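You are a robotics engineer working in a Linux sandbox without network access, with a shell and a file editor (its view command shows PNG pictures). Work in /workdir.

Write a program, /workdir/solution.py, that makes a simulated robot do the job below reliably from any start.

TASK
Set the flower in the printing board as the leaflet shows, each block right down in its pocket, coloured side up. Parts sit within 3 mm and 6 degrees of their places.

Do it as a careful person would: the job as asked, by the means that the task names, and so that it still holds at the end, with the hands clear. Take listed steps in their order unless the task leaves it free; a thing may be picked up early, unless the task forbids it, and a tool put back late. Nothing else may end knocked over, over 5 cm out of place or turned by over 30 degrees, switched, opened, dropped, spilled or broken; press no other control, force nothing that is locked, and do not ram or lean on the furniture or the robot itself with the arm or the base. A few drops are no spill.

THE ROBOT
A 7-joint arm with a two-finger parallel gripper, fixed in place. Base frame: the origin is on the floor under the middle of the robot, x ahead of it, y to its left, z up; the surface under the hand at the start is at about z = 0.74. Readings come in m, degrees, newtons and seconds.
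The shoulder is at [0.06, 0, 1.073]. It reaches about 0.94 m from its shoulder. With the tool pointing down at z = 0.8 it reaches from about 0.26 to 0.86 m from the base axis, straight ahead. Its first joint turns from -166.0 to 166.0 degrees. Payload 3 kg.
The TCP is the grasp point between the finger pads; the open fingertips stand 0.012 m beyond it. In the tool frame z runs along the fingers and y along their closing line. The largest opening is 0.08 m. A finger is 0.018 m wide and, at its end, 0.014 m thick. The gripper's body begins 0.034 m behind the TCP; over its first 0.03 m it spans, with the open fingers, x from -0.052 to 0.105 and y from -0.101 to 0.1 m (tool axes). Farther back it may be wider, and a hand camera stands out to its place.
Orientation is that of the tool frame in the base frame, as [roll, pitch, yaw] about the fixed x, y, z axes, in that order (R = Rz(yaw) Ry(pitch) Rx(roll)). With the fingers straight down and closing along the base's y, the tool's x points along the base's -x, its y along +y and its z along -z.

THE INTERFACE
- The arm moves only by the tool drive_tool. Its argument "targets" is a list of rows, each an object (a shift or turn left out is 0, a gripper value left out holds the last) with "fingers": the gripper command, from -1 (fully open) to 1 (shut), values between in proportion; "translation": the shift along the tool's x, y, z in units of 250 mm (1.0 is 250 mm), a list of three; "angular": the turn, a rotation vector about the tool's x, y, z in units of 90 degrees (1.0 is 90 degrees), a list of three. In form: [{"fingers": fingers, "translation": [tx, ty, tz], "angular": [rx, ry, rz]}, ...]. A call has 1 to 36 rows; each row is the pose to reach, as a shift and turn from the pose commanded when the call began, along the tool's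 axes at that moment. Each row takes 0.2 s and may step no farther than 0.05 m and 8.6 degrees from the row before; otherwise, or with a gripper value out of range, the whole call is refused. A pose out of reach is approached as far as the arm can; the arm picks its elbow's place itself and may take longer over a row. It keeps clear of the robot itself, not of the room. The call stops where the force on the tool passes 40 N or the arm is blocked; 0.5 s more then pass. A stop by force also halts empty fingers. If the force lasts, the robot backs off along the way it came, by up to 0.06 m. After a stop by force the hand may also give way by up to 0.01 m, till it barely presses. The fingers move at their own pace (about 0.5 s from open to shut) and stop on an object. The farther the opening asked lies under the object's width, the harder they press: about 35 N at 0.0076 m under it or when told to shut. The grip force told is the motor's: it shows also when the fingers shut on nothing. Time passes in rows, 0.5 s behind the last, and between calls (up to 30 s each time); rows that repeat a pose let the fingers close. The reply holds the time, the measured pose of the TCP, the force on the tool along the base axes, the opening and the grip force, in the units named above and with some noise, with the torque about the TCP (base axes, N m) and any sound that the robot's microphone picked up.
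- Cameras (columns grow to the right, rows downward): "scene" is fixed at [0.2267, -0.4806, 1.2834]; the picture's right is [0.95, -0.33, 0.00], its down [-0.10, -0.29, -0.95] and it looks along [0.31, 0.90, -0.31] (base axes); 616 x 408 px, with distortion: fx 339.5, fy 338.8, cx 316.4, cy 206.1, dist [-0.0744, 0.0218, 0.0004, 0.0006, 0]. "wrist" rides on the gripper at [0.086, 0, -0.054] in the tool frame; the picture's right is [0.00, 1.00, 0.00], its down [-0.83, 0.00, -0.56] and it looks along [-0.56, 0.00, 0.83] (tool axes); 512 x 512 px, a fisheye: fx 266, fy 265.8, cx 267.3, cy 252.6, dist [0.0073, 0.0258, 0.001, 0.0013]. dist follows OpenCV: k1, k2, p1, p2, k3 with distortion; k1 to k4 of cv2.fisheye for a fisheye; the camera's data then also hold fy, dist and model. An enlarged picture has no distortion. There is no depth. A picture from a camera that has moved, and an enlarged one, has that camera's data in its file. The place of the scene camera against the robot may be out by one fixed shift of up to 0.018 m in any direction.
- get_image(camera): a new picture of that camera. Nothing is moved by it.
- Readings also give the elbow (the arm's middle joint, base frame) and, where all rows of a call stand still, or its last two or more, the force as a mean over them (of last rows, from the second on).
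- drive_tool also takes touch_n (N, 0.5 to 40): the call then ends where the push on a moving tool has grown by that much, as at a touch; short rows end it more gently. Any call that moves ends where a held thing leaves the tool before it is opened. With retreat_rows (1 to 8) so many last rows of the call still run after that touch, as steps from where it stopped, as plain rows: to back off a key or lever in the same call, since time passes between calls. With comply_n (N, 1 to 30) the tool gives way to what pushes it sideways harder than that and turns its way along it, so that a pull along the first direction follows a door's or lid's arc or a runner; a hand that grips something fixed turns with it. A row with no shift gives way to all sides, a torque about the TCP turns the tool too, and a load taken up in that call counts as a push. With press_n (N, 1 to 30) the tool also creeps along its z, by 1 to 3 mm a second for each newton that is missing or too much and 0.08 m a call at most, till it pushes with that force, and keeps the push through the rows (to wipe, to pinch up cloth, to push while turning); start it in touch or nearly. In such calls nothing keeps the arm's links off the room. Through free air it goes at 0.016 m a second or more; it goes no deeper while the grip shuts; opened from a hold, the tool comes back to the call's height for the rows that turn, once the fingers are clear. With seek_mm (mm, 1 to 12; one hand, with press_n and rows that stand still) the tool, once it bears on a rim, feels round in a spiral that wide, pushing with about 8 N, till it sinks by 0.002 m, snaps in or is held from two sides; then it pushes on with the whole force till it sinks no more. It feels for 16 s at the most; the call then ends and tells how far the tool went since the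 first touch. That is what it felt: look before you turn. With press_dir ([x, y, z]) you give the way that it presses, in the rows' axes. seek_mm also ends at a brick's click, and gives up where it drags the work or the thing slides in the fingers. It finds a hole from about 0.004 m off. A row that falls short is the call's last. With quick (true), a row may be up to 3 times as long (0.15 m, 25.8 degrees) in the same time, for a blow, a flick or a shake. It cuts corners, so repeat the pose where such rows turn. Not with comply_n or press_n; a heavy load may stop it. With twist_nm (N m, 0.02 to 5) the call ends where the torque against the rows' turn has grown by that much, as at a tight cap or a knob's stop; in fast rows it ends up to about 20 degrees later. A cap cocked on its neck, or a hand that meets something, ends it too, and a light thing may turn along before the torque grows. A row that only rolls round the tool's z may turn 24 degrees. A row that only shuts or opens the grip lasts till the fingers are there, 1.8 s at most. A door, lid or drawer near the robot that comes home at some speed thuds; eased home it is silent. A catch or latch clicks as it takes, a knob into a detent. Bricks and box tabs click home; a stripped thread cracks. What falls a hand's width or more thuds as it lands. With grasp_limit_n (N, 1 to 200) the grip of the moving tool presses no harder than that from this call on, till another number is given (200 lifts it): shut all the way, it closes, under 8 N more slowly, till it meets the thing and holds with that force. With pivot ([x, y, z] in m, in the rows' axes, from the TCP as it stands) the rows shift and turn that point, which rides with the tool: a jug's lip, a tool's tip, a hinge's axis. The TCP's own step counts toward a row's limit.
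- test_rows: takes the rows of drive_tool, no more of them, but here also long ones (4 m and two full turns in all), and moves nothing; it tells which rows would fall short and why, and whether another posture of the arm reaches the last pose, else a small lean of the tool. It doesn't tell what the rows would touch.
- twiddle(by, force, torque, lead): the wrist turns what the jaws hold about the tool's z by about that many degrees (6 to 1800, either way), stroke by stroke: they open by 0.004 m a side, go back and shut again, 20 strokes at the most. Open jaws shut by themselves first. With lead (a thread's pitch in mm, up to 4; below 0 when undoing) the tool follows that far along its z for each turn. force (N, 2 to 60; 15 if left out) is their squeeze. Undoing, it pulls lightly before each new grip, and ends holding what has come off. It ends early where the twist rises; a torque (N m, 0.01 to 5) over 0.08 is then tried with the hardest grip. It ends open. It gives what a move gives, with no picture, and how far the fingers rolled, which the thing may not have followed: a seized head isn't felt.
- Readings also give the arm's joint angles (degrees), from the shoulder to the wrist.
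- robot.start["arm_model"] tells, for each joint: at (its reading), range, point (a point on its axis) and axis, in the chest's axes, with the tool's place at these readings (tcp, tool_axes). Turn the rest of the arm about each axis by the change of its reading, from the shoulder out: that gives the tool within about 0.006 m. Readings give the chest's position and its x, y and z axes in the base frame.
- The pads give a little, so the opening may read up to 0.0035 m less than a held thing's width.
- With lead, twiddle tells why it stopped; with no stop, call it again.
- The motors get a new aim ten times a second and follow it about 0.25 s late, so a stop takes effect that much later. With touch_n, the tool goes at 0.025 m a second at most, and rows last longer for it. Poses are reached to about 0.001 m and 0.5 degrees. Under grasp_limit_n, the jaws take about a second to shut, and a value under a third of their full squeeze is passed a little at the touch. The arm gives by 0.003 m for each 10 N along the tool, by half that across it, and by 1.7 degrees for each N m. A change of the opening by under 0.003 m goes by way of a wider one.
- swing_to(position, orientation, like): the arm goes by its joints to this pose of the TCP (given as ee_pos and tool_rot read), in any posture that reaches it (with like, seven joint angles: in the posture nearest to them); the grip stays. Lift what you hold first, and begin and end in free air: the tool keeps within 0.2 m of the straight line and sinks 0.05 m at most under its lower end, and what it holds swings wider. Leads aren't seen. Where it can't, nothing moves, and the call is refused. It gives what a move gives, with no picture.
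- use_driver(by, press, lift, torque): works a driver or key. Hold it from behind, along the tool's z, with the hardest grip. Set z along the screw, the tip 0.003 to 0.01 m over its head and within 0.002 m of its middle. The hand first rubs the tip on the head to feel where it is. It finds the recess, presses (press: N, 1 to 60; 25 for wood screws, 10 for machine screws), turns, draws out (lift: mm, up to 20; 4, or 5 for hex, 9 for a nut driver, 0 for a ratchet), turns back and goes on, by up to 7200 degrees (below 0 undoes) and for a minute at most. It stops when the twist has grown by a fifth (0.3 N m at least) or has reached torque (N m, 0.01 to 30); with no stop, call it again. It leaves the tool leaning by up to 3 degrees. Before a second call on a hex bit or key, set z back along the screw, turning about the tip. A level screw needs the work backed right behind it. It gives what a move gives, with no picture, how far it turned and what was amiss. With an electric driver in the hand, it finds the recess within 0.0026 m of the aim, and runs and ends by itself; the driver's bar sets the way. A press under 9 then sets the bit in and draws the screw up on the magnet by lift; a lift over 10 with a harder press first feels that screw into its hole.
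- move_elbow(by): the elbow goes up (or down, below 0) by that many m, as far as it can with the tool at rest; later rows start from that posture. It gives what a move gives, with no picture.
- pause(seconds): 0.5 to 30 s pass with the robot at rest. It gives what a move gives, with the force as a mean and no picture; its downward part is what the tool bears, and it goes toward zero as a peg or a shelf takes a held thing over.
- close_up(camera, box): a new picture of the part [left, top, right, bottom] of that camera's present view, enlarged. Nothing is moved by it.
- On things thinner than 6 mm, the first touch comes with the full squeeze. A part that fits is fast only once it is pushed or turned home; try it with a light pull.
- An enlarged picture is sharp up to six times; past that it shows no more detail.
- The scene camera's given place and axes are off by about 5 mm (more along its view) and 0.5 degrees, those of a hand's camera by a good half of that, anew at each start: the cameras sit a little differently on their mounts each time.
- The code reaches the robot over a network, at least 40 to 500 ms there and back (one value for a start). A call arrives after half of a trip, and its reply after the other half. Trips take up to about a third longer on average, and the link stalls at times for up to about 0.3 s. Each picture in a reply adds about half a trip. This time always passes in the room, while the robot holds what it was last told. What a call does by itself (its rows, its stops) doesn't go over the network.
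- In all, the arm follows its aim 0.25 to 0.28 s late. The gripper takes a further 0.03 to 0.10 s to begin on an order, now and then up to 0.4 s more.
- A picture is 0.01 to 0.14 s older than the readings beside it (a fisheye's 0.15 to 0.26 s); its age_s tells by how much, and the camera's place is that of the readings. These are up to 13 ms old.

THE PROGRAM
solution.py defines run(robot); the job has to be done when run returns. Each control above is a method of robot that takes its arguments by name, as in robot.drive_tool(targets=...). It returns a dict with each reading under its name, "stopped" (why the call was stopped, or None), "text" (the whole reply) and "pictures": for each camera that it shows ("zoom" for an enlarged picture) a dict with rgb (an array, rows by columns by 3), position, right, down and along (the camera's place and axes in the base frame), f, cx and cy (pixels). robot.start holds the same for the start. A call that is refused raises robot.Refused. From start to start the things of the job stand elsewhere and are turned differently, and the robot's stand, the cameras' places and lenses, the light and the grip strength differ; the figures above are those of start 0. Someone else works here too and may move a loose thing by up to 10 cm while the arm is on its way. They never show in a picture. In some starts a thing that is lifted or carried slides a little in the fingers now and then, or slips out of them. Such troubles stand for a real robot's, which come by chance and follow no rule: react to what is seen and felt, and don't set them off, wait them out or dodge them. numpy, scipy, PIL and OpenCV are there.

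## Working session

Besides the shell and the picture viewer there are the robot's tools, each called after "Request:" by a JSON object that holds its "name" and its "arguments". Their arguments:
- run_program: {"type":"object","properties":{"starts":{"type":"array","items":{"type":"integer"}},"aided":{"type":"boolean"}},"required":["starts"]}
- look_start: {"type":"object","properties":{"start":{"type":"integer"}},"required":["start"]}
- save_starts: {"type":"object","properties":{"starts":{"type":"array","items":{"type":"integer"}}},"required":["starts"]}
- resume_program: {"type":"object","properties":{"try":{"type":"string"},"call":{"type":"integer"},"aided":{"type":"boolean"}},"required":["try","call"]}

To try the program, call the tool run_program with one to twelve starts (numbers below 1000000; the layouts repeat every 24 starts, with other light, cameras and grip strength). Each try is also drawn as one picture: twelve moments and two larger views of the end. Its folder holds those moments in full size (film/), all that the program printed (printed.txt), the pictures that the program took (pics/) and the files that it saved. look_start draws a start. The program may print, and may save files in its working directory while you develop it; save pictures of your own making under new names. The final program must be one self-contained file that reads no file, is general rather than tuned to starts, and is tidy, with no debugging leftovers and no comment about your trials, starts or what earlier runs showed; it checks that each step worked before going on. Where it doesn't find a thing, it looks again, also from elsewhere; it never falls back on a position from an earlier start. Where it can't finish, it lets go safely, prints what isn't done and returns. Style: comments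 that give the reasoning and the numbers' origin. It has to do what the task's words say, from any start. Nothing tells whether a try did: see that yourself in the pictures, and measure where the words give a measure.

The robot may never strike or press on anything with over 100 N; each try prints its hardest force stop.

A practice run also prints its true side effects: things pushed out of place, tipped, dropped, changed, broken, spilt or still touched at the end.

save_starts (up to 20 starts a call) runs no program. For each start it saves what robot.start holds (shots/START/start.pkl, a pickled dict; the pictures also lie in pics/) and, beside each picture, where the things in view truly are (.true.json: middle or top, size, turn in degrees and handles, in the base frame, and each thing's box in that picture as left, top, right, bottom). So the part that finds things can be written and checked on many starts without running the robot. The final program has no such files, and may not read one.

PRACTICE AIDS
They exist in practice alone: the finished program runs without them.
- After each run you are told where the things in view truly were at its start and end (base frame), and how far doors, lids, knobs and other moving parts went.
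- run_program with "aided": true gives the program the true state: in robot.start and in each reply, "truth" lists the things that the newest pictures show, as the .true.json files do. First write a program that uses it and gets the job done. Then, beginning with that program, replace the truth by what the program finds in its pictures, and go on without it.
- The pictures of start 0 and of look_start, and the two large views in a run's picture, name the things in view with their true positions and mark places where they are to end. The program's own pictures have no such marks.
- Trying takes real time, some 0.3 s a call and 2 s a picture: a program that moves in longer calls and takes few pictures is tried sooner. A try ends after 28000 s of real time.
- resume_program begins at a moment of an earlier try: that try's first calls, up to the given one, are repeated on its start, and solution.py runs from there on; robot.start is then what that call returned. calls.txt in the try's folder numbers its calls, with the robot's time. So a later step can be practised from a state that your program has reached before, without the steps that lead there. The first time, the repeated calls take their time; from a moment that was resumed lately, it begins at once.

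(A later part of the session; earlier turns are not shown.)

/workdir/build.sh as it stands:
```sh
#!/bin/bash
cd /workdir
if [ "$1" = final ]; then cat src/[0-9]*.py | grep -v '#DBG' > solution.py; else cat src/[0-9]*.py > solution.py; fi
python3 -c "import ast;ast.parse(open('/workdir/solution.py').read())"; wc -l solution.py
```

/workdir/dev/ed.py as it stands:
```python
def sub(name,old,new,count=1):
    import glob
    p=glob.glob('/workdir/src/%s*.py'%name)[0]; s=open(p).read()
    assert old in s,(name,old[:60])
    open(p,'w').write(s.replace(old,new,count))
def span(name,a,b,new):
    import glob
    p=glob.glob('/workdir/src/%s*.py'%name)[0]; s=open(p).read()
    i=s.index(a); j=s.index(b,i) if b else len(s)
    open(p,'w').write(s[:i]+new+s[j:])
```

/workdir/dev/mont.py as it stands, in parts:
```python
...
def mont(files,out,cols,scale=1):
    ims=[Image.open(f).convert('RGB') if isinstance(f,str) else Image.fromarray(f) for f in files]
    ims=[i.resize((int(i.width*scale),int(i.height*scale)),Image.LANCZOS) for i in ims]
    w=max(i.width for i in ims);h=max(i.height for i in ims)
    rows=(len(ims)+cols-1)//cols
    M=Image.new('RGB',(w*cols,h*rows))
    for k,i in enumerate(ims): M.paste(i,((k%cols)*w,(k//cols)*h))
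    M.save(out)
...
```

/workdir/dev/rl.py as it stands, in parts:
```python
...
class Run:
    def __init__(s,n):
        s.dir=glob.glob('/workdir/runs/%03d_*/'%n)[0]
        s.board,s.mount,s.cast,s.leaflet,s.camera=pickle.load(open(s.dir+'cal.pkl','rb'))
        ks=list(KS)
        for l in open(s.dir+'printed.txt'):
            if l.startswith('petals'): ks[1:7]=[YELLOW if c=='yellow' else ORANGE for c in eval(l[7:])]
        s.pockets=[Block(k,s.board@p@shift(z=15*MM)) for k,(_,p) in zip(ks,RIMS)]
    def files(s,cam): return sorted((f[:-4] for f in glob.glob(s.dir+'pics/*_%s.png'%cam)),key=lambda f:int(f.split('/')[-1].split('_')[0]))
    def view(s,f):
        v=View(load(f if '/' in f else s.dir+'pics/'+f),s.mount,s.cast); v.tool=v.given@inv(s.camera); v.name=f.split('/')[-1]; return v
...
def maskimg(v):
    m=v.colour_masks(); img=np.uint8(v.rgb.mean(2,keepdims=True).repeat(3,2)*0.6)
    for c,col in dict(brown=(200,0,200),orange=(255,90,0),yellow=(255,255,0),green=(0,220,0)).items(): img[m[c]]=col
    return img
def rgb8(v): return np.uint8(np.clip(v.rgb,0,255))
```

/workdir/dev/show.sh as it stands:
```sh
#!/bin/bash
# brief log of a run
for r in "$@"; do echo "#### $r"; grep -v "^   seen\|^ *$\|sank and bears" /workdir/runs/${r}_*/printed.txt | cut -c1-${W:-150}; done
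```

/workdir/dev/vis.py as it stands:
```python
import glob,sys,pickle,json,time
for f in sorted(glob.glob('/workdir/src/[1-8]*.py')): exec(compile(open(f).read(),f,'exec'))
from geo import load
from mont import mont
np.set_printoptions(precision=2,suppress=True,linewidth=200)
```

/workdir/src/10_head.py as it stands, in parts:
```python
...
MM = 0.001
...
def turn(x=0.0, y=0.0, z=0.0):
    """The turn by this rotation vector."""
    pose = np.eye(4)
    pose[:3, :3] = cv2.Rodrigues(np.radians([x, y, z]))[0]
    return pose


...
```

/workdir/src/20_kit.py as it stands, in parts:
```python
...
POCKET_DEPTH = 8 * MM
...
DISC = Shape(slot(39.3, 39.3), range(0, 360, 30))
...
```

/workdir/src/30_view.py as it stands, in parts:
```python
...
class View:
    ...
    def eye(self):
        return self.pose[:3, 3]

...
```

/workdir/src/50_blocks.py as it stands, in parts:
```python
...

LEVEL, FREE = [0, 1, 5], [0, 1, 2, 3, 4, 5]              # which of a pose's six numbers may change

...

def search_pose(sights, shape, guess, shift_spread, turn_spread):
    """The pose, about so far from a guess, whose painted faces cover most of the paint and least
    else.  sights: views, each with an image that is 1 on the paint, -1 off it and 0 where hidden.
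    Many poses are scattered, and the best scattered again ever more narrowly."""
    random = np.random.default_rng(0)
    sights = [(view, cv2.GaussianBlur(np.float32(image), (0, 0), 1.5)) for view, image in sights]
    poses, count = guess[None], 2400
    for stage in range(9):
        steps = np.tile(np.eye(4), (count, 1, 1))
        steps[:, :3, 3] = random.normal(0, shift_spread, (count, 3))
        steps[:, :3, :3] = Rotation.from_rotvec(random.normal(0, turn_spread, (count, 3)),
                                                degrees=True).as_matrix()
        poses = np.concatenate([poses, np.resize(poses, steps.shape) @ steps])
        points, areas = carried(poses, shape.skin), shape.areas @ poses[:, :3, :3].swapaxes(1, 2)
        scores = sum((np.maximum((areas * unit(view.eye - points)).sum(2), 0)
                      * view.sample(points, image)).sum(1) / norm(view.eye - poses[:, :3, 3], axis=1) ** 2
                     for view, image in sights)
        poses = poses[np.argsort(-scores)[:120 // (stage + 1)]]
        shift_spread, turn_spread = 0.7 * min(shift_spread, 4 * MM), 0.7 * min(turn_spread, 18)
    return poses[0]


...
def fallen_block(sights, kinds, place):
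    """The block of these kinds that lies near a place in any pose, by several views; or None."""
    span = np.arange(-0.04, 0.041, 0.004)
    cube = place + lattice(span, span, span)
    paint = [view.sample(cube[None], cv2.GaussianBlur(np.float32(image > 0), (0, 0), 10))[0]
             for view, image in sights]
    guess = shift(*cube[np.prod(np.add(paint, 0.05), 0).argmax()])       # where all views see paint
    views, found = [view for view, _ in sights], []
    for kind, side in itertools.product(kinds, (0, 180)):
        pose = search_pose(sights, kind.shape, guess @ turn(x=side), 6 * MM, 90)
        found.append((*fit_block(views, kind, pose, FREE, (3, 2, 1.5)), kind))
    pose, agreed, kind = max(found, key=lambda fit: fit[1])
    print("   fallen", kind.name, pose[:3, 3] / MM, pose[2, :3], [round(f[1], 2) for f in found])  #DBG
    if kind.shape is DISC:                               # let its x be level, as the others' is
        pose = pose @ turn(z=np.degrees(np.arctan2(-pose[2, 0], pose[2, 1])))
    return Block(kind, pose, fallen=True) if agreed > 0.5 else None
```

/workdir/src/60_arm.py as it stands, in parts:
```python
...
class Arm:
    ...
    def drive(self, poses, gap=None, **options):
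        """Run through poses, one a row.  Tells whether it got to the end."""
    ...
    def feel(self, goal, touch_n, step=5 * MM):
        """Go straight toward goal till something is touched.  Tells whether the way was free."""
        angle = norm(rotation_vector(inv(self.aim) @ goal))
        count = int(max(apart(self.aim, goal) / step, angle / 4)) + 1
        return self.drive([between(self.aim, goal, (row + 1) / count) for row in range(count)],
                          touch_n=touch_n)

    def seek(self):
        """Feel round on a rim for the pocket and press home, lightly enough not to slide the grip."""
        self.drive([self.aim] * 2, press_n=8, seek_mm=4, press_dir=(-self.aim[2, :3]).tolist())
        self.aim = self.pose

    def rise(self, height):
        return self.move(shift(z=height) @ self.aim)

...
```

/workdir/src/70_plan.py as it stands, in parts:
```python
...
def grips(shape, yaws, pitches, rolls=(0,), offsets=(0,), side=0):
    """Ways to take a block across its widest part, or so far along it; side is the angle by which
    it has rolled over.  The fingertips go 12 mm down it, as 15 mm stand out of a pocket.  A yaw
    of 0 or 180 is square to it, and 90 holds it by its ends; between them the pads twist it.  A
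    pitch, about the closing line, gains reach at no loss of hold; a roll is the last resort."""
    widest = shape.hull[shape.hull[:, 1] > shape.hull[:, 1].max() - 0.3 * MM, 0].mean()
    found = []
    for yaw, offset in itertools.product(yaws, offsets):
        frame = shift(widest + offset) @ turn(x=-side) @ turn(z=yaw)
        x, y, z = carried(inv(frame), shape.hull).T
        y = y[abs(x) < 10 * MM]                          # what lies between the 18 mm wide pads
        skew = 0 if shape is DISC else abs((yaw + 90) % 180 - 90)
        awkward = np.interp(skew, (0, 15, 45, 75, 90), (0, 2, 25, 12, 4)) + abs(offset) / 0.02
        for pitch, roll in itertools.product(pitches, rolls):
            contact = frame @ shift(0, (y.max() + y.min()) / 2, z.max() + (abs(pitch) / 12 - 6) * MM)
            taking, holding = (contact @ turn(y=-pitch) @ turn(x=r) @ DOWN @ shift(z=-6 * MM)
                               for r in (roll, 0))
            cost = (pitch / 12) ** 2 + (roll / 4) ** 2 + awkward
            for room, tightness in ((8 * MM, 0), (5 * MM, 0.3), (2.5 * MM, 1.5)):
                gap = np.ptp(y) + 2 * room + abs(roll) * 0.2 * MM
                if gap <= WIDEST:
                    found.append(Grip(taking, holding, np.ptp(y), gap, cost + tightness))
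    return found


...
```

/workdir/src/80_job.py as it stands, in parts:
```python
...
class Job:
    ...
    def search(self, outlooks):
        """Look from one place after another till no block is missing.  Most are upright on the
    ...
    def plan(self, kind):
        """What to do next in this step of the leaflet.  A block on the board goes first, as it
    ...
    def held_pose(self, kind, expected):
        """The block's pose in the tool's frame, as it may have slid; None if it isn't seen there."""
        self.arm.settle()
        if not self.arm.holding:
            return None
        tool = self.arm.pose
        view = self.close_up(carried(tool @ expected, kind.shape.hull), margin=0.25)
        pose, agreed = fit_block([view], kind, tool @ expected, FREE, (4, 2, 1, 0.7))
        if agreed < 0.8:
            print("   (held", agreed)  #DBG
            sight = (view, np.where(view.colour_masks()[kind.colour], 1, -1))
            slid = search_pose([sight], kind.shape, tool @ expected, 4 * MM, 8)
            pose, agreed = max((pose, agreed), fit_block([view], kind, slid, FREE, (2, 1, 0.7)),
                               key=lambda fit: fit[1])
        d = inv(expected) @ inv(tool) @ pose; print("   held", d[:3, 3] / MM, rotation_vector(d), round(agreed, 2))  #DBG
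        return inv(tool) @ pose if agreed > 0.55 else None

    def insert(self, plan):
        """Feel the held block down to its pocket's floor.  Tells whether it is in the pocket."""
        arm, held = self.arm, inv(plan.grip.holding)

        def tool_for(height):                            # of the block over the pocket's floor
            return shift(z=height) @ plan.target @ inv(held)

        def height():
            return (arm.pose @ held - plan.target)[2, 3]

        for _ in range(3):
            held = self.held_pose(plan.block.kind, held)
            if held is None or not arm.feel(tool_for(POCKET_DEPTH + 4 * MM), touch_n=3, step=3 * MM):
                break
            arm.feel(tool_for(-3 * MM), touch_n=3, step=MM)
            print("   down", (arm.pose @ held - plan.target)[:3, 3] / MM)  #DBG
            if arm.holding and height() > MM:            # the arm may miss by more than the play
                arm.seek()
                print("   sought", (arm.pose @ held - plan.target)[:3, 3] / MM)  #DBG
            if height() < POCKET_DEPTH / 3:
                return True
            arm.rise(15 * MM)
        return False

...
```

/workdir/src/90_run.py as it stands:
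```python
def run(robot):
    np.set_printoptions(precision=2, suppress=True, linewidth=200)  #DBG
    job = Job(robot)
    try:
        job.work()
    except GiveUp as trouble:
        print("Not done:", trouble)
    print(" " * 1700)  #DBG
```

Request:
{"name": "run_program", "arguments": {"starts": [0,1,2,3]}}

```text
start 0: the program ran to its end; ended at 462 s after 243 calls; force stops 0; side effects: none; picture: runs/009_start0/film.png
truly, at the start (base frame, m): flower centre block middle [0.297, 0.5, 0.751], turned -91.0 degrees; yellow petal block middle [0.396, 0.601, 0.752], turned 29.0 degrees; orange petal block middle [0.688, 0.363, 0.752], turned -137.0 degrees; yellow petal block middle [0.599, 0.223, 0.752], turned 79.0 degrees; orange petal block middle [0.225, 0.573, 0.752], turned 69.0 degrees; yellow petal block middle [0.681, 0.45, 0.752], turned -86.0 degrees; orange petal block middle [0.419, 0.689, 0.752], turned -85.0 degrees; stalk block middle [0.783, 0.188, 0.751], turned -119.0 degrees; leaf block middle [0.749, 0.391, 0.752], turned 124.0 degrees; leaf block middle [0.229, 0.739, 0.752], turned -110.0 degrees
truly, at the end (base frame, m): flower centre block middle [0.548, 0.548, 0.763], turned -74.0 degrees; yellow petal block middle [0.587, 0.509, 0.764], turned -45.0 degrees; orange petal block middle [0.509, 0.586, 0.764], turned 135.0 degrees; yellow petal block middle [0.562, 0.6, 0.764], turned 75.0 degrees; orange petal block middle [0.601, 0.563, 0.764], turned 15.0 degrees; yellow petal block middle [0.495, 0.533, 0.764], turned -165.0 degrees; orange petal block middle [0.533, 0.494, 0.764], turned -104.0 degrees; stalk block middle [0.458, 0.459, 0.764], turned -135.0 degrees; leaf block middle [0.417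, 0.491, 0.764], turned 106.0 degrees; leaf block middle [0.49, 0.417, 0.764], turned -16.0 degrees; flower leaflet middle [0.707, 0.689, 0.873], turned -50.0 degrees
from two sides; the commanded pose is now the measured one [0.4212, 0.4759, 0.7745] [33.3, 39.5, 20.0, 111.3, -27.9, 37.7, -34.8]
   sought [-0.04  1.7  -0.12]
   sits [ 0.97 -0.66] 0.8 1.0
   sits [ 0.72 -0.15] 0.0 0.88
   sits [-0.2   0.24] -1.2 0.86
   sits [0.17 0.47] 0.5 0.82
   sits [-0.49 -0.3 ] 1.9 0.83
   sits [-0.58  0.02] 0.6 0.68
   sits [-0.51 -0.72] 1.0 0.94
   sits [-0.77 -0.93] 0.7 0.7
   sits [-0.17 -0.29] 0.9 0.84
   sits [ 1.25 -0.32] 0.3 0.86
   sits [0.25 0.21] -0.5 0.94
   inspect orange [533.44 490.45 762.81]
   fallen orange petal [533.25 493.97 775.23] [ 0.01 -0.02  1.  ] [np.float64(0.74), np.float64(0.75)]
   inspect orange [607.3  564.71 762.81]
   fallen orange petal [601.17 562.49 774.91] [-0.02  0.02  1.  ] [np.float64(0.8), np.float64(0.8)]
filled 10 461.6

start 1: the program ran to its end; ended at 337 s after 212 calls; force stops 0; side effects: none; picture: runs/009_start1/film.png
truly, at the start (base frame, m): flower centre block middle [0.656, 0.066, 0.751], turned -163.0 degrees; yellow petal block middle [0.787, 0.054, 0.752], turned 29.0 degrees; orange petal block middle [0.58, -0.337, 0.752], turned 121.0 degrees; yellow petal block middle [0.624, -0.416, 0.752], turned 101.0 degrees; orange petal block middle [0.575, 0.07, 0.752], turned -174.0 degrees; yellow petal block middle [0.691, -0.346, 0.752], turned -164.0 degrees; orange petal block middle [0.671, 0.127, 0.752], turned -171.0 degrees; stalk block middle [0.734, -0.451, 0.751], turned -55.0 degrees; leaf block middle [0.833, -0.368, 0.752], turned -12.0 degrees; leaf block middle [0.71, 0.2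, 0.752], turned 40.0 degrees
truly, at the end (base frame, m): flower centre block middle [0.725, -0.15, 0.763], turned -163.0 degrees; yellow petal block middle [0.773, -0.123, 0.764], turned 30.0 degrees; orange petal block middle [0.725, -0.095, 0.764], turned 90.0 degrees; yellow petal block middle [0.678, -0.122, 0.764], turned 150.0 degrees; orange petal block middle [0.772, -0.178, 0.764], turned -31.0 degrees; yellow petal block middle [0.725, -0.205, 0.764], turned -91.0 degrees; orange petal block middle [0.677, -0.177, 0.764], turned -151.0 degrees; stalk block middle [0.6, -0.15, 0.764], turned -180.0 degrees; leaf block middle [0.591, -0.202, 0.764], turned -60.0 degrees; leaf block middle [0.591, -0.097, 0.764], turned 60.0 degrees; flower leaflet middle [1.01, -0.032, 0.873], turned -92.0 degrees
0.81 -0.1   1.71] [-0.26  0.36 -0.03] 0.95
   down [0.41 0.29 7.09]
   STOP 306.1 stopped in row 2: it sank and bears again, or is held from two sides; the commanded pose is now the measured one [0.5821, -0.1884, 0.7752] [17.0, 37.6, -28.4, 132.0, 27.7, 1.2, 27.9]
   sought [-1.33 -0.16  0.92]
   sits [ 0.76 -0.87] 0.0 1.0
   sits [ 0.49 -0.34] -0.0 0.91
   sits [-0.18  0.38] -0.3 0.91
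   sits [0.35 0.89] -0.4 0.9
   sits [ 0.03 -0.01] 1.2 0.85
   sits [-0.57 -0.21] -2.3 0.68
   sits [ 0.01 -0.13] -0.9 0.86
   sits [-0.44  0.41] -1.3 0.78
   sits [-0.03 -0.35] 0.2 0.94
   sits [0.26 0.92] -0.8 0.96
   sits [ 0.11 -0.79] 0.1 0.85
   inspect orange [ 675.02 -179.41  762.85]
   fallen orange petal [ 676.97 -177.25  775.39] [0.03 0.01 1.  ] [np.float64(0.8), np.float64(0.79)]
filled 10 337.2

start 2: the program ran to its end; ended at 381 s after 226 calls; force stops 0; side effects: none; picture: runs/009_start2/film.png
truly, at the start (base frame, m): flower centre block middle [0.638, 0.094, 0.751], turned 172.0 degrees; yellow petal block middle [0.793, 0.055, 0.752], turned 74.0 degrees; orange petal block middle [0.656, -0.278, 0.752], turned -89.0 degrees; yellow petal block middle [0.563, -0.296, 0.752], turned 155.0 degrees; orange petal block middle [0.726, 0.198, 0.752], turned -3.0 degrees; yellow petal block middle [0.719, -0.286, 0.752], turned 176.0 degrees; orange petal block middle [0.712, 0.061, 0.752], turned -6.0 degrees; stalk block middle [0.744, -0.423, 0.751], turned 8.0 degrees; leaf block middle [0.806, -0.275, 0.752], turned -119.0 degrees; leaf block middle [0.576, 0.264, 0.752], turned 142.0 degrees
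truly, at the end (base frame, m): flower centre block middle [0.725, -0.1, 0.763], turned 174.0 degrees; yellow petal block middle [0.772, -0.073, 0.764], turned 30.0 degrees; orange petal block middle [0.678, -0.127, 0.764], turned -150.0 degrees; yellow petal block middle [0.677, -0.073, 0.764], turned 149.0 degrees; orange petal block middle [0.725, -0.045, 0.764], turned 91.0 degrees; yellow petal block middle [0.724, -0.155, 0.764], turned -90.0 degrees; orange petal block middle [0.772, -0.128, 0.764], turned -30.0 degrees; stalk block middle [0.599, -0.1, 0.764], turned 0.0 degrees; leaf block middle [0.592, -0.153, 0.764], turned -60.0 degrees; leaf block middle [0.591, -0.048, 0.764], turned 60.0 degrees; flower leaflet middle [0.992, -0.063, 0.873], turned -84.0 degrees
9.1
== leaf 346.7
   plan leaf 0.52 direct [ 766.11 -276.45  762.95] -109.1 grip [180.  -0.   0.] 0.016
   gone leaf [ 0.77 -0.28  0.76]
   plan leaf 0.22 direct [ 713.05 -271.62  762.95] -108.7 grip [180.  -0.   0.] 0.016
   plan leaf 0.12 direct [ 713.58 -271.68  762.95] -108.7 grip [180.  -0.   0.] 0.016
   gripped 0.0289 0.029888053438433933 [-0.19 -0.64 -0.75]
   held [-0.93 -0.38  1.57] [0.6  0.61 0.9 ] 0.97
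   down [-0.2   0.28  0.81]
   sits [ 0.24 -0.09] 0.0 0.98
   sits [ 0.61 -0.09] 0.0 0.87
   sits [0.1  0.58] 0.0 0.84
   sits [0.1 0.8] 1.3 0.88
   sits [-0.05 -0.33] 0.2 0.83
   sits [-0.12 -0.93] -0.8 0.8
   sits [-0.86  0.22] -0.5 0.9
   sits [-0.66  0.34] -1.1 0.82
   sits [-0.46 -0.69] 0.3 0.87
   sits [ 0.39 -0.17] -0.4 0.88
   sits [ 1.08 -0.13] 0.2 0.92
filled 10 380.6

start 3: the program ran to its end; ended at 403 s after 231 calls; force stops 1, the hardest at 40 N; side effects: none; picture: runs/009_start3/film.png
truly, at the start (base frame, m): flower centre block middle [0.464, 0.617, 0.751], turned -15.0 degrees; yellow petal block middle [0.497, 0.709, 0.752], turned 50.0 degrees; orange petal block middle [0.576, 0.293, 0.752], turned -141.0 degrees; yellow petal block middle [0.628, 0.161, 0.752], turned -6.0 degrees; orange petal block middle [0.308, 0.657, 0.752], turned -24.0 degrees; yellow petal block middle [0.708, 0.282, 0.752], turned -139.0 degrees; orange petal block middle [0.377, 0.704, 0.752], turned -8.0 degrees; stalk block middle [0.799, 0.297, 0.751], turned -139.0 degrees; leaf block middle [0.757, 0.402, 0.752], turned 98.0 degrees; leaf block middle [0.202, 0.718, 0.752], turned -102.0 degrees
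truly, at the end (base frame, m): flower centre block middle [0.583, 0.512, 0.763], turned 0.0 degrees; yellow petal block middle [0.598, 0.565, 0.764], turned 76.0 degrees; orange petal block middle [0.569, 0.46, 0.764], turned -105.0 degrees; yellow petal block middle [0.622, 0.474, 0.764], turned -45.0 degrees; orange petal block middle [0.545, 0.552, 0.764], turned 135.0 degrees; yellow petal block middle [0.53, 0.499, 0.764], turned -166.0 degrees; orange petal block middle [0.637, 0.527, 0.764], turned 15.0 degrees; stalk block middle [0.494, 0.423, 0.764], turned -135.0 degrees; leaf block middle [0.452, 0.455, 0.764], turned 105.0 degrees; leaf block middle [0.526, 0.382, 0.764], turned -15.0 degrees; flower leaflet middle [0.71, 0.739, 0.873], turned -37.0 degrees
47.6
   plan leaf 2.48 direct [742.62 406.19 762.18] 108.3 grip [ 0. -5.  0.] 0.016
   plan leaf 2.21 direct [742.89 406.23 762.18] 107.8 grip [ 0. -5.  0.] 0.016
   gripped 0.0289 0.029888053438433933 [-0.25  0.76 -0.37]
   held [0.69 0.31 0.1 ] [-0.35 -0.63  0.56] 0.98
   down [ 0.05  1.2  -0.13]
   sits [ 0.5  -0.15] -0.1 1.0
   sits [0.23 0.16] -0.0 0.92
   sits [-0.52  0.23] -0.2 0.89
   sits [-0.43  1.07] -0.4 0.98
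   sits [-0.02  0.6 ] 0.6 0.84
   sits [ 0.97 -0.58] 0.6 0.69
   sits [ 0.24 -0.95] 0.9 0.95
   sits [-1.45 -0.29] -0.8 0.9
   sits [-0.29 -0.59] 0.0 0.84
   sits [0.91 0.04] -1.1 0.87
   sits [0.75 0.24] 0.4 0.94
   inspect orange [569.17 456.4  762.18]
   fallen orange petal [569.41 459.61 773.73] [ 0.01 -0.02  1.  ] [np.float64(0.84), np.float64(0.84)]
filled 10 402.6
```

```bash
cd /workdir; cat > dev/brief.py <<'EOF'
import sys,glob,re
import numpy as np
for n in sys.argv[1:]:
    d=glob.glob('/workdir/runs/%03d_*'%int(n))[0]; L=[l.rstrip() for l in open(d+'/printed.txt') if l.strip()]
    print('####',d.split('/')[-1],'pics',len(glob.glob(d+'/pics/*.png')),'|',' '.join(l.split()[0][0]+l.split()[1] for l in L if l.startswith(('board','leaflet'))),''.join(c[0] for l in L if l.startswith('petals') for c in eval(l[7:])),[l[11:33]+l.split()[-1][:4] for l in L if l.startswith('calib')])
    held=[float(l.split()[-1]) for l in L if l.startswith('   held')]; sits=[float(l.split()[-1]) for l in L if l.startswith('   sits')]
    if held and sits: print('  held min',min(held),'sits min',min(sits),'seeks',sum('sought' in l for l in L),'steps',sum(l.startswith('==') for l in L))
    step=''
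    for l in L:
        if l.startswith('=='): step=l; continue
        nums=[float(x) for x in re.findall(r'-?\d+\.\d*',l)]
        w=l.split()[0]
        if w in('board','leaflet','petals','calibrated','seen','down') or 'sank and bears' in l: continue
        if w=='plan' and 'direct' in l and nums[0]<4: continue
        if w=='gripped' and max(map(abs,nums[2:]))<2.5 and abs(nums[0]+.001-nums[1])<.001: continue
        if w=='held' and nums[-1]>=.8 and max(map(abs,nums[:6]))<4: continue
        if w=='sought' and abs(nums[2])<1.5: continue
        if w=='sits' and nums[-1]>.75 and np.hypot(*nums[:2])<1.6: continue
        if w=='routes' and re.search(r'\(0\), np.int64\(0\), \d\)\]',l): continue
        if step: print(' ',step); step=''
        print(l.replace('np.int64','').replace('np.float64','').replace('the commanded pose is now the measured one','')[:190])
EOF
python3 dev/brief.py 9 10 11 12
```

```text
#### 009_start3 pics 53 | b0.82 l0.85 l0.8 yoyoyo ['[583.41 512.19 759.18]0.99']
  held min 0.87 sits min 0.69 seeks 4 steps 11
  == yellow petal 81.8
   held [ 4.69  0.04 -1.52] [-1.14 -1.07  0.56] 0.9
  == yellow petal 156.5
   plan yellow petal 4.95 direct [497.57 708.99 762.18] -129.1 grip [180. -20.   0.] 0.016
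   plan yellow petal 4.09 direct [497.37 708.76 762.18] -129.7 grip [180. -20.   0.] 0.016
   STOP 189.0 stopped in row 2: the force on the tool passed its limit at 40 N (the readings are from after the stop);  [0.5994, 0.5724, 0.7746] [37.9, 60.2, 10.4, 75.6, 5.3, 28.5, -40.5]
   sought [0.5  1.06 1.85]
  == leaf 331.6
   STOP 343.8 stopped in row 2: the held thing left the tool;  [0.7561, 0.3873, 0.8131] [20.5, 65.8, 12.6, 54.6, -2.4, 56.9, -71.1]
  == leaf 347.6
   sits [ 0.97 -0.58] 0.6 0.69
   inspect orange [569.17 456.4  762.18]
   fallen orange petal [569.41 459.61 773.73] [ 0.01 -0.02  1.  ] [(0.84), (0.84)]
filled 10 402.6Traceback (most recent call last):
  File "/workdir/dev/brief.py", line 4, in <module>
    d=glob.glob('/workdir/runs/%03d_*'%int(n))[0]; L=[l.rstrip() for l in open(d+'/printed.txt') if l.strip()]
      ~~~~~~~~~~~~~~~~~~~~~~~~~~~~~~~~~~~~~~~~^^^
IndexError: list index out of range
```

```bash
cd /workdir; python3 - <<'EOF'
s=open('dev/brief.py').read()
s=s.replace("for n in sys.argv[1:]:\n    d=glob.glob('/workdir/runs/%03d_*'%int(n))[0];","for d in sorted(sum((glob.glob('/workdir/runs/%03d_*'%int(n)) for n in sys.argv[1:]),[])):\n   ")
open('dev/brief.py','w').write(s)
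s=open('dev/rl.py').read()
s=s.replace("def __init__(s,n):","def __init__(s,n,start='*'):").replace("'/workdir/runs/%03d_*/'%n","'/workdir/runs/%03d_start%s/'%(n,start)")
open('dev/rl.py','w').write(s)
EOF
sed -i 's/print(" " \* 1700)/print(" " * 1700 + ".")/' src/90_run.py; sed -i 's#runs/${r}_\*/#runs/${r}/#' dev/show.sh
python3 dev/brief.py 9 | head -60; grep -B5 -A3 "passed its limit" runs/009_start3/printed.txt | cut -c1-150; grep -h -B1 -A2 "   down" runs/009_*/printed.txt | grep -v "STOP\|sits\|--" | tr -s ' ' | tr -d '\n' | sed 's/ held/\nheld/g' | grep sought
```

```text
#### 009_start0 pics 57 | b0.52 l0.9 l0.76 yoyoyo ['[548.25 547.47 759.81]0.98']
  held min 0.74 sits min 0.68 seeks 7 steps 10
   inspect yellow [596.64 226.61 762.81]
   fallen yellow petal [598.44 222.02 763.55] [-0.04  0.11  0.99] [(0.72), (0.72)]
  == yellow petal 120.0
   (held 0.7416666666666667
   held [1.08 0.32 0.68] [-3.98  2.37 -3.48] 0.74
  == yellow petal 175.7
   held [-0.98  0.47 -1.1 ] [-5.47 -2.23 -1.88] 0.83
  == leaf 366.9
   plan leaf 10.91 DETOUR [0.59 0.28 0.76] [750.2  390.42 762.81] 124.2 grip [165.  10.   0.] 0.016
   sits [-0.58  0.02] 0.6 0.68
   sits [-0.77 -0.93] 0.7 0.7
   inspect orange [533.44 490.45 762.81]
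   fallen orange petal [533.25 493.97 775.23] [ 0.01 -0.02  1.  ] [(0.74), (0.75)]
   inspect orange [607.3  564.71 762.81]
   fallen orange petal [601.17 562.49 774.91] [-0.02  0.02  1.  ] [(0.8), (0.8)]
filled 10 461.6
#### 009_start1 pics 48 | b0.83 l0.73 l0.69 yoyoyo ['[ 725.12 -149.51  759.0.98']
  held min 0.88 sits min 0.68 seeks 5 steps 10
  == leaf 279.9
   plan leaf 5.31 direct [ 833.5  -367.    762.85] -11.7 grip [  0. -20.   0.] 0.016
   plan leaf 4.47 direct [ 833.59 -368.48  762.85] -12.1 grip [  0. -20.   0.] 0.016
   sits [-0.57 -0.21] -2.3 0.68
   inspect orange [ 675.02 -179.41  762.85]
   fallen orange petal [ 676.97 -177.25  775.39] [0.03 0.01 1.  ] [(0.8), (0.79)]
filled 10 337.2
#### 009_start2 pics 50 | b0.62 l0.85 l0.76 yoyoyo ['[724.66 -99.63 759.95]0.98']
  held min 0.81 sits min 0.8 seeks 4 steps 12
  == flower centre 49.9
   STOP 64.4 stopped in row 9: the held thing left the tool;  [0.6894, -0.023, 0.7968] [11.2, 38.3, -13.5, 108.1, 14.1, 35.4, 49.2]
  == leaf 328.4
   plan leaf 6.07 direct [ 806.92 -274.42  762.95] -119.3 grip [180. -20.   0.] 0.016
   plan leaf 4.14 direct [ 806.18 -273.85  762.95] -119.7 grip [180. -15.   0.] 0.016
   STOP 341.8 stopped in row 9: the held thing left the tool;  [0.6972, -0.2007, 0.7996] [-39.8, 47.3, 22.8, 93.7, -3.6, 47.0, -111.3]
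  == leaf 346.7
   gone leaf [ 0.77 -0.28  0.76]
filled 10 380.6
#### 009_start3 pics 53 | b0.82 l0.85 l0.8 yoyoyo ['[583.41 512.19 759.18]0.99']
  held min 0.87 sits min 0.69 seeks 4 steps 11
  == yellow petal 81.8
   held [ 4.69  0.04 -1.52] [-1.14 -1.07  0.56] 0.9
  == yellow petal 156.5
   plan yellow petal 4.95 direct [497.57 708.99 762.18] -129.1 grip [180. -20.   0.] 0.016
   plan yellow petal 4.09 direct [497.37 708.76 762.18] -129.7 grip [180. -20.   0.] 0.016
   STOP 189.0 stopped in row 2: the force on the tool passed its limit at 40 N (the readings are from after the stop);  [0.5994, 0.5724, 0.7746] [37.9, 60.2, 10.4, 75.6, 5.3, 28.5, -40.5]
   sought [0.5  1.06 1.85]
  == leaf 331.6
   STOP 343.8 stopped in row 2: the held thing left the tool;  [0.7561, 0.3873, 0.8131] [20.5, 65.8, 12.6, 54.6, -2.4, 56.9, -71.1]
  == leaf 347.6
   sits [ 0.97 -0.58] 0.6 0.69
   inspect orange [569.17 456.4  762.18]
   fallen orange petal [569.41 459.61 773.73] [ 0.01 -0.02  1.  ] [(0.84), (0.84)]
filled 10 402.6
   plan yellow petal 4.95 direct [497.57 708.99 762.18] -129.1 grip [180. -20.   0.] 0.016
   plan yellow petal 4.09 direct [497.37 708.76 762.18] -129.7 grip [180. -20.   0.] 0.016
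   gripped 0.0268 0.02785108889651321 [-0.21  0.25 -1.48]
   held [-0.32  0.16  2.72] [-0.57 -0.19 -0.34] 0.92
   down [-0.6   0.12  2.04]
   STOP 189.0 stopped in row 2: the force on the tool passed its limit at 40 N (the readings are from after the stop); the commanded pose is now the m
   sought [0.5  1.06 1.85]
   sits [-0.57 -0.21] 0.7 1.0
== orange petal 192.8
held [ 0.06 -0.52 0.84] [-0.43 -0.25 -0. ] 0.9 down [0.64 0.34 4.23] sought [-0.16 -0.46 0.43]
held [1.08 0.32 0.68] [-3.98 2.37 -3.48] 0.74 down [ 0.38 -0.07 6.53] sought [ 0.27 -0.5 1.04]
held [ 0.15 0.09 -0.38] [-0.55 -1.01 0.56] 0.92 down [0.01 0.33 6.53] sought [-0.8 0.61 0. ]
held [ 1.62 -0.08 0.27] [-0.61 -0.63 0.45] 0.86 down [0.24 0.38 6.31] sought [ 0.42 -0.74 -0.15]
held [ 0.7 -0.86 -0.45] [ 0.47 -0.66 -0.15] 0.93 down [0.52 0.43 3.84] sought [ 0.22 0.63 -0.35]
held [-0.16 -0.11 1.42] [ 0.09 0.36 -0.53] 0.96 down [0.9 0.49 7.23] sought [-0.36 1.06 0.03]
held [ 2.2 -0.23 0.61] [-0.37 0. -1.55] 0.92 down [0.04 0.45 5.98] sought [-0.04 1.7 -0.12]
held [ 0.88 0.38 -0.22] [-1.3 -0.3 0.56] 0.88 down [-0.13 0.23 6.56] sought [-0.05 1.34 -0.11]
held [ 1.11 -0.1 1.16] [-0.41 0.04 0.42] 0.91 down [0.52 0.27 6.63] sought [ 0.44 -0.34 0.16]
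held [ 1.46 0.25 -0.09] [-0.58 -0.56 0.61] 0.9 down [0.55 0.28 7.02] sought [-1.55 -0.12 -0.56]
held [ 0.59 0.23 -0.74] [-0.14 -0.05 0.78] 0.97 down [-0.1 0.46 3.24] sought [-0.03 1.22 -0.09]
held [-0.81 -0.1 1.71] [-0.26 0.36 -0.03] 0.95 down [0.41 0.29 7.09] sought [-1.33 -0.16 0.92]
held [ 0.84 0.6 -0.11] [ 0.25 -0.78 -0.57] 0.93 down [0.09 0.1 6.7 ] sought [-0.93 0.51 -0.03]
held [-0.38 -0.26 0.18] [ 0.56 -0.22 0.48] 0.84 down [ 0.57 -0.42 7.07] sought [-0.56 0.09 0.79]
held [ 0.8 0.71 -0.15] [-0. -0.73 -1.12] 0.85 down [0.5 0.46 5.77] sought [1.12 0.77 0. ]
held [0.84 0.35 0.67] [-0.35 -0.22 -0.68] 0.94 down [ 0.6 -0.29 6.62] sought [ 0.88 1.26 -0.24]
held [ 4.69 0.04 -1.52] [-1.14 -1.07 0.56] 0.9 down [-0.88 -0.41 6.9 ] sought [ 1.85 0.85 -0.54]
held [-1.58 -0.05 -1.23] [-1.05 0.63 -1.14] 0.87 down [0.03 0.38 1.04] sought [ 0.67 0.3 -0.2 ]
held [-0.32 0.16 2.72] [-0.57 -0.19 -0.34] 0.92 down [-0.6 0.12 2.04] sought [0.5 1.06 1.85]
held [ 1.28 0.09 -0.4 ] [-0.48 -0.87 -0.15] 0.9 down [-0.12 -0.29 6.39] sought [ 0.45 1.74 -0.54]
```

```bash
cd /workdir/dev; python3 - <<'EOF'
from rl import *
out=[];out2=[]
for st,idx in ((0,5),(0,9),(0,11),(0,-1),(1,5),(1,-1)):
    r=Run(9,st); v=r.view(r.files('zoom')[idx]); print(r.cast)
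    out.append(rgb8(v)); out2.append(maskimg(v))
mont(out+out2,'/tmp/m.png',6,0.62)
EOF
```

```text
[1.03 0.99 0.98]
[1.03 0.99 0.98]
[1.03 0.99 0.98]
[1.03 0.99 0.98]
[1.02 1.02 0.96]
[1.02 1.02 0.96]
```

View /tmp/m.png

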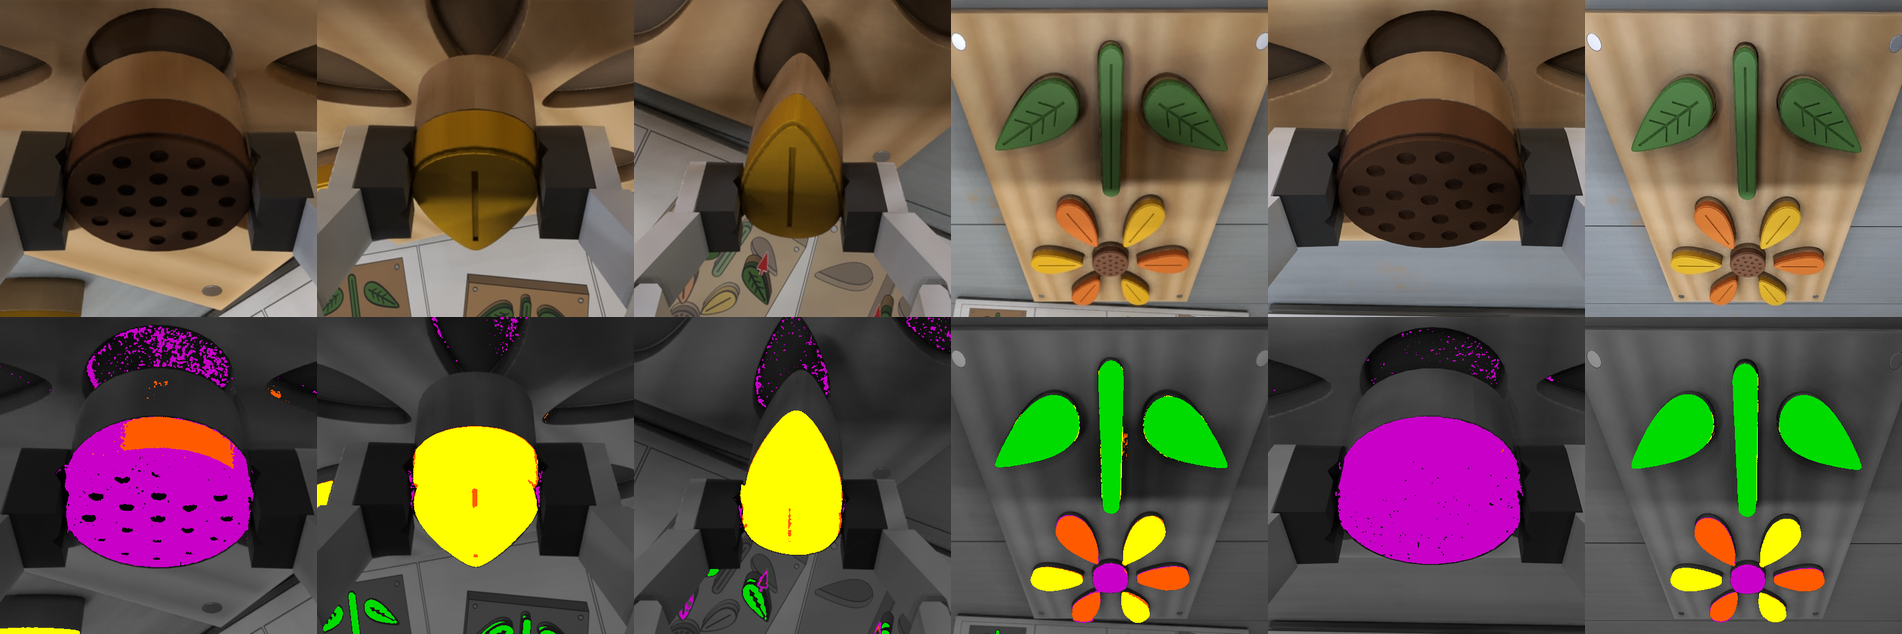

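```bash
cd /workdir/dev; python3 - <<'EOF'
from ed import *
sub('50','''LEVEL, FREE = [0, 1, 5], [0, 1, 2, 3, 4, 5]              # which of a pose's six numbers may change''',
'''# Which of a pose's six numbers may change.  Between the flat pads, a block can't roll.
LEVEL, GRIPPED, FREE = [0, 1, 5], [0, 1, 2, 4, 5], [0, 1, 2, 3, 4, 5]''')
sub('80','tool @ expected, FREE,','tool @ expected, GRIPPED,')
sub('80','''            slid = search_pose([sight], kind.shape, tool @ expected, 4 * MM, 8)
''','''            slid = search_pose([sight], kind.shape, tool @ expected, (5, 1, 5, 0, 10, 4))
''')
sub('80','slid, FREE,','slid, GRIPPED,')
sub('50','guess, shift_spread, turn_spread):','guess, spread):')
sub('50','''"""The pose, about so far from a guess, whose painted faces cover most of the paint and least
    else.  sights: views, each with an image that is 1 on the paint, -1 off it and 0 where hidden.
    Many poses are scattered, and the best scattered again ever more narrowly."""''','''"""The pose whose painted faces cover most of the paint and least else.

    sights: views, each with an image that is 1 on the paint, -1 off it and 0 where it is hidden.
    Poses are scattered round the guess (spread: three mm, three degrees), and round the best of
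    them again, ever more narrowly.
    """''')
span('50','        steps = np.tile','        poses = np.concatenate([poses','''        steps, scatter = np.tile(np.eye(4), (count, 1, 1)), random.normal(0, spread, (count, 6))
        steps[:, :3, 3] = MM * scatter[:, :3]
        steps[:, :3, :3] = Rotation.from_rotvec(scatter[:, 3:], degrees=True).as_matrix()
''')
sub('50','shift_spread, turn_spread = 0.7 * min(shift_spread, 4 * MM), 0.7 * min(turn_spread, 18)','spread = 0.7 * np.minimum(spread, (4, 4, 4, 18, 18, 18))')
sub('50','6 * MM, 90)','(6, 6, 6, 90, 90, 90))')
sub('70','''                               for r in (roll, 0))
''','''                               for r in (roll, 0))
            if shape is DISC:                            # round, so it is square to any grip
                holding = turn(z=-yaw) @ holding
''')
span('60','    def seek(self)','    def rise','''    def press(self, **options):
        """Push straight down, lightly enough not to slide a block in the grip."""
        self.drive([self.aim] * 5, press_n=8, press_dir=(-self.aim[2, :3]).tolist(), **options)
        self.aim = self.pose

''')
span('80','            if arm.holding and height() > MM:','            if height() < POCKET_DEPTH / 3','''            if arm.holding and MM < height() < POCKET_DEPTH / 2:         # it rubs on a wall
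                arm.feel(tool_for(-3 * MM), touch_n=8, step=MM)
                print("   pushed", (arm.pose @ held - plan.target)[:3, 3] / MM, arm.reading["contact_force"])  #DBG
            if arm.holding and height() > POCKET_DEPTH / 3:              # the arm missed by over the play
                arm.seek()
                print("   sought", (arm.pose @ held - plan.target)[:3, 3] / MM)  #DBG
''')
span('60','    def press(self','    def rise','''    def seek(self):
        """Feel round on a rim for the pocket and press home, lightly enough not to slide the grip."""
        self.drive([self.aim] * 2, press_n=8, seek_mm=3, press_dir=(-self.aim[2, :3]).tolist())
        self.aim = self.pose

''')
EOF
cd ..; ./build.sh
```

```text
1288 solution.py
```

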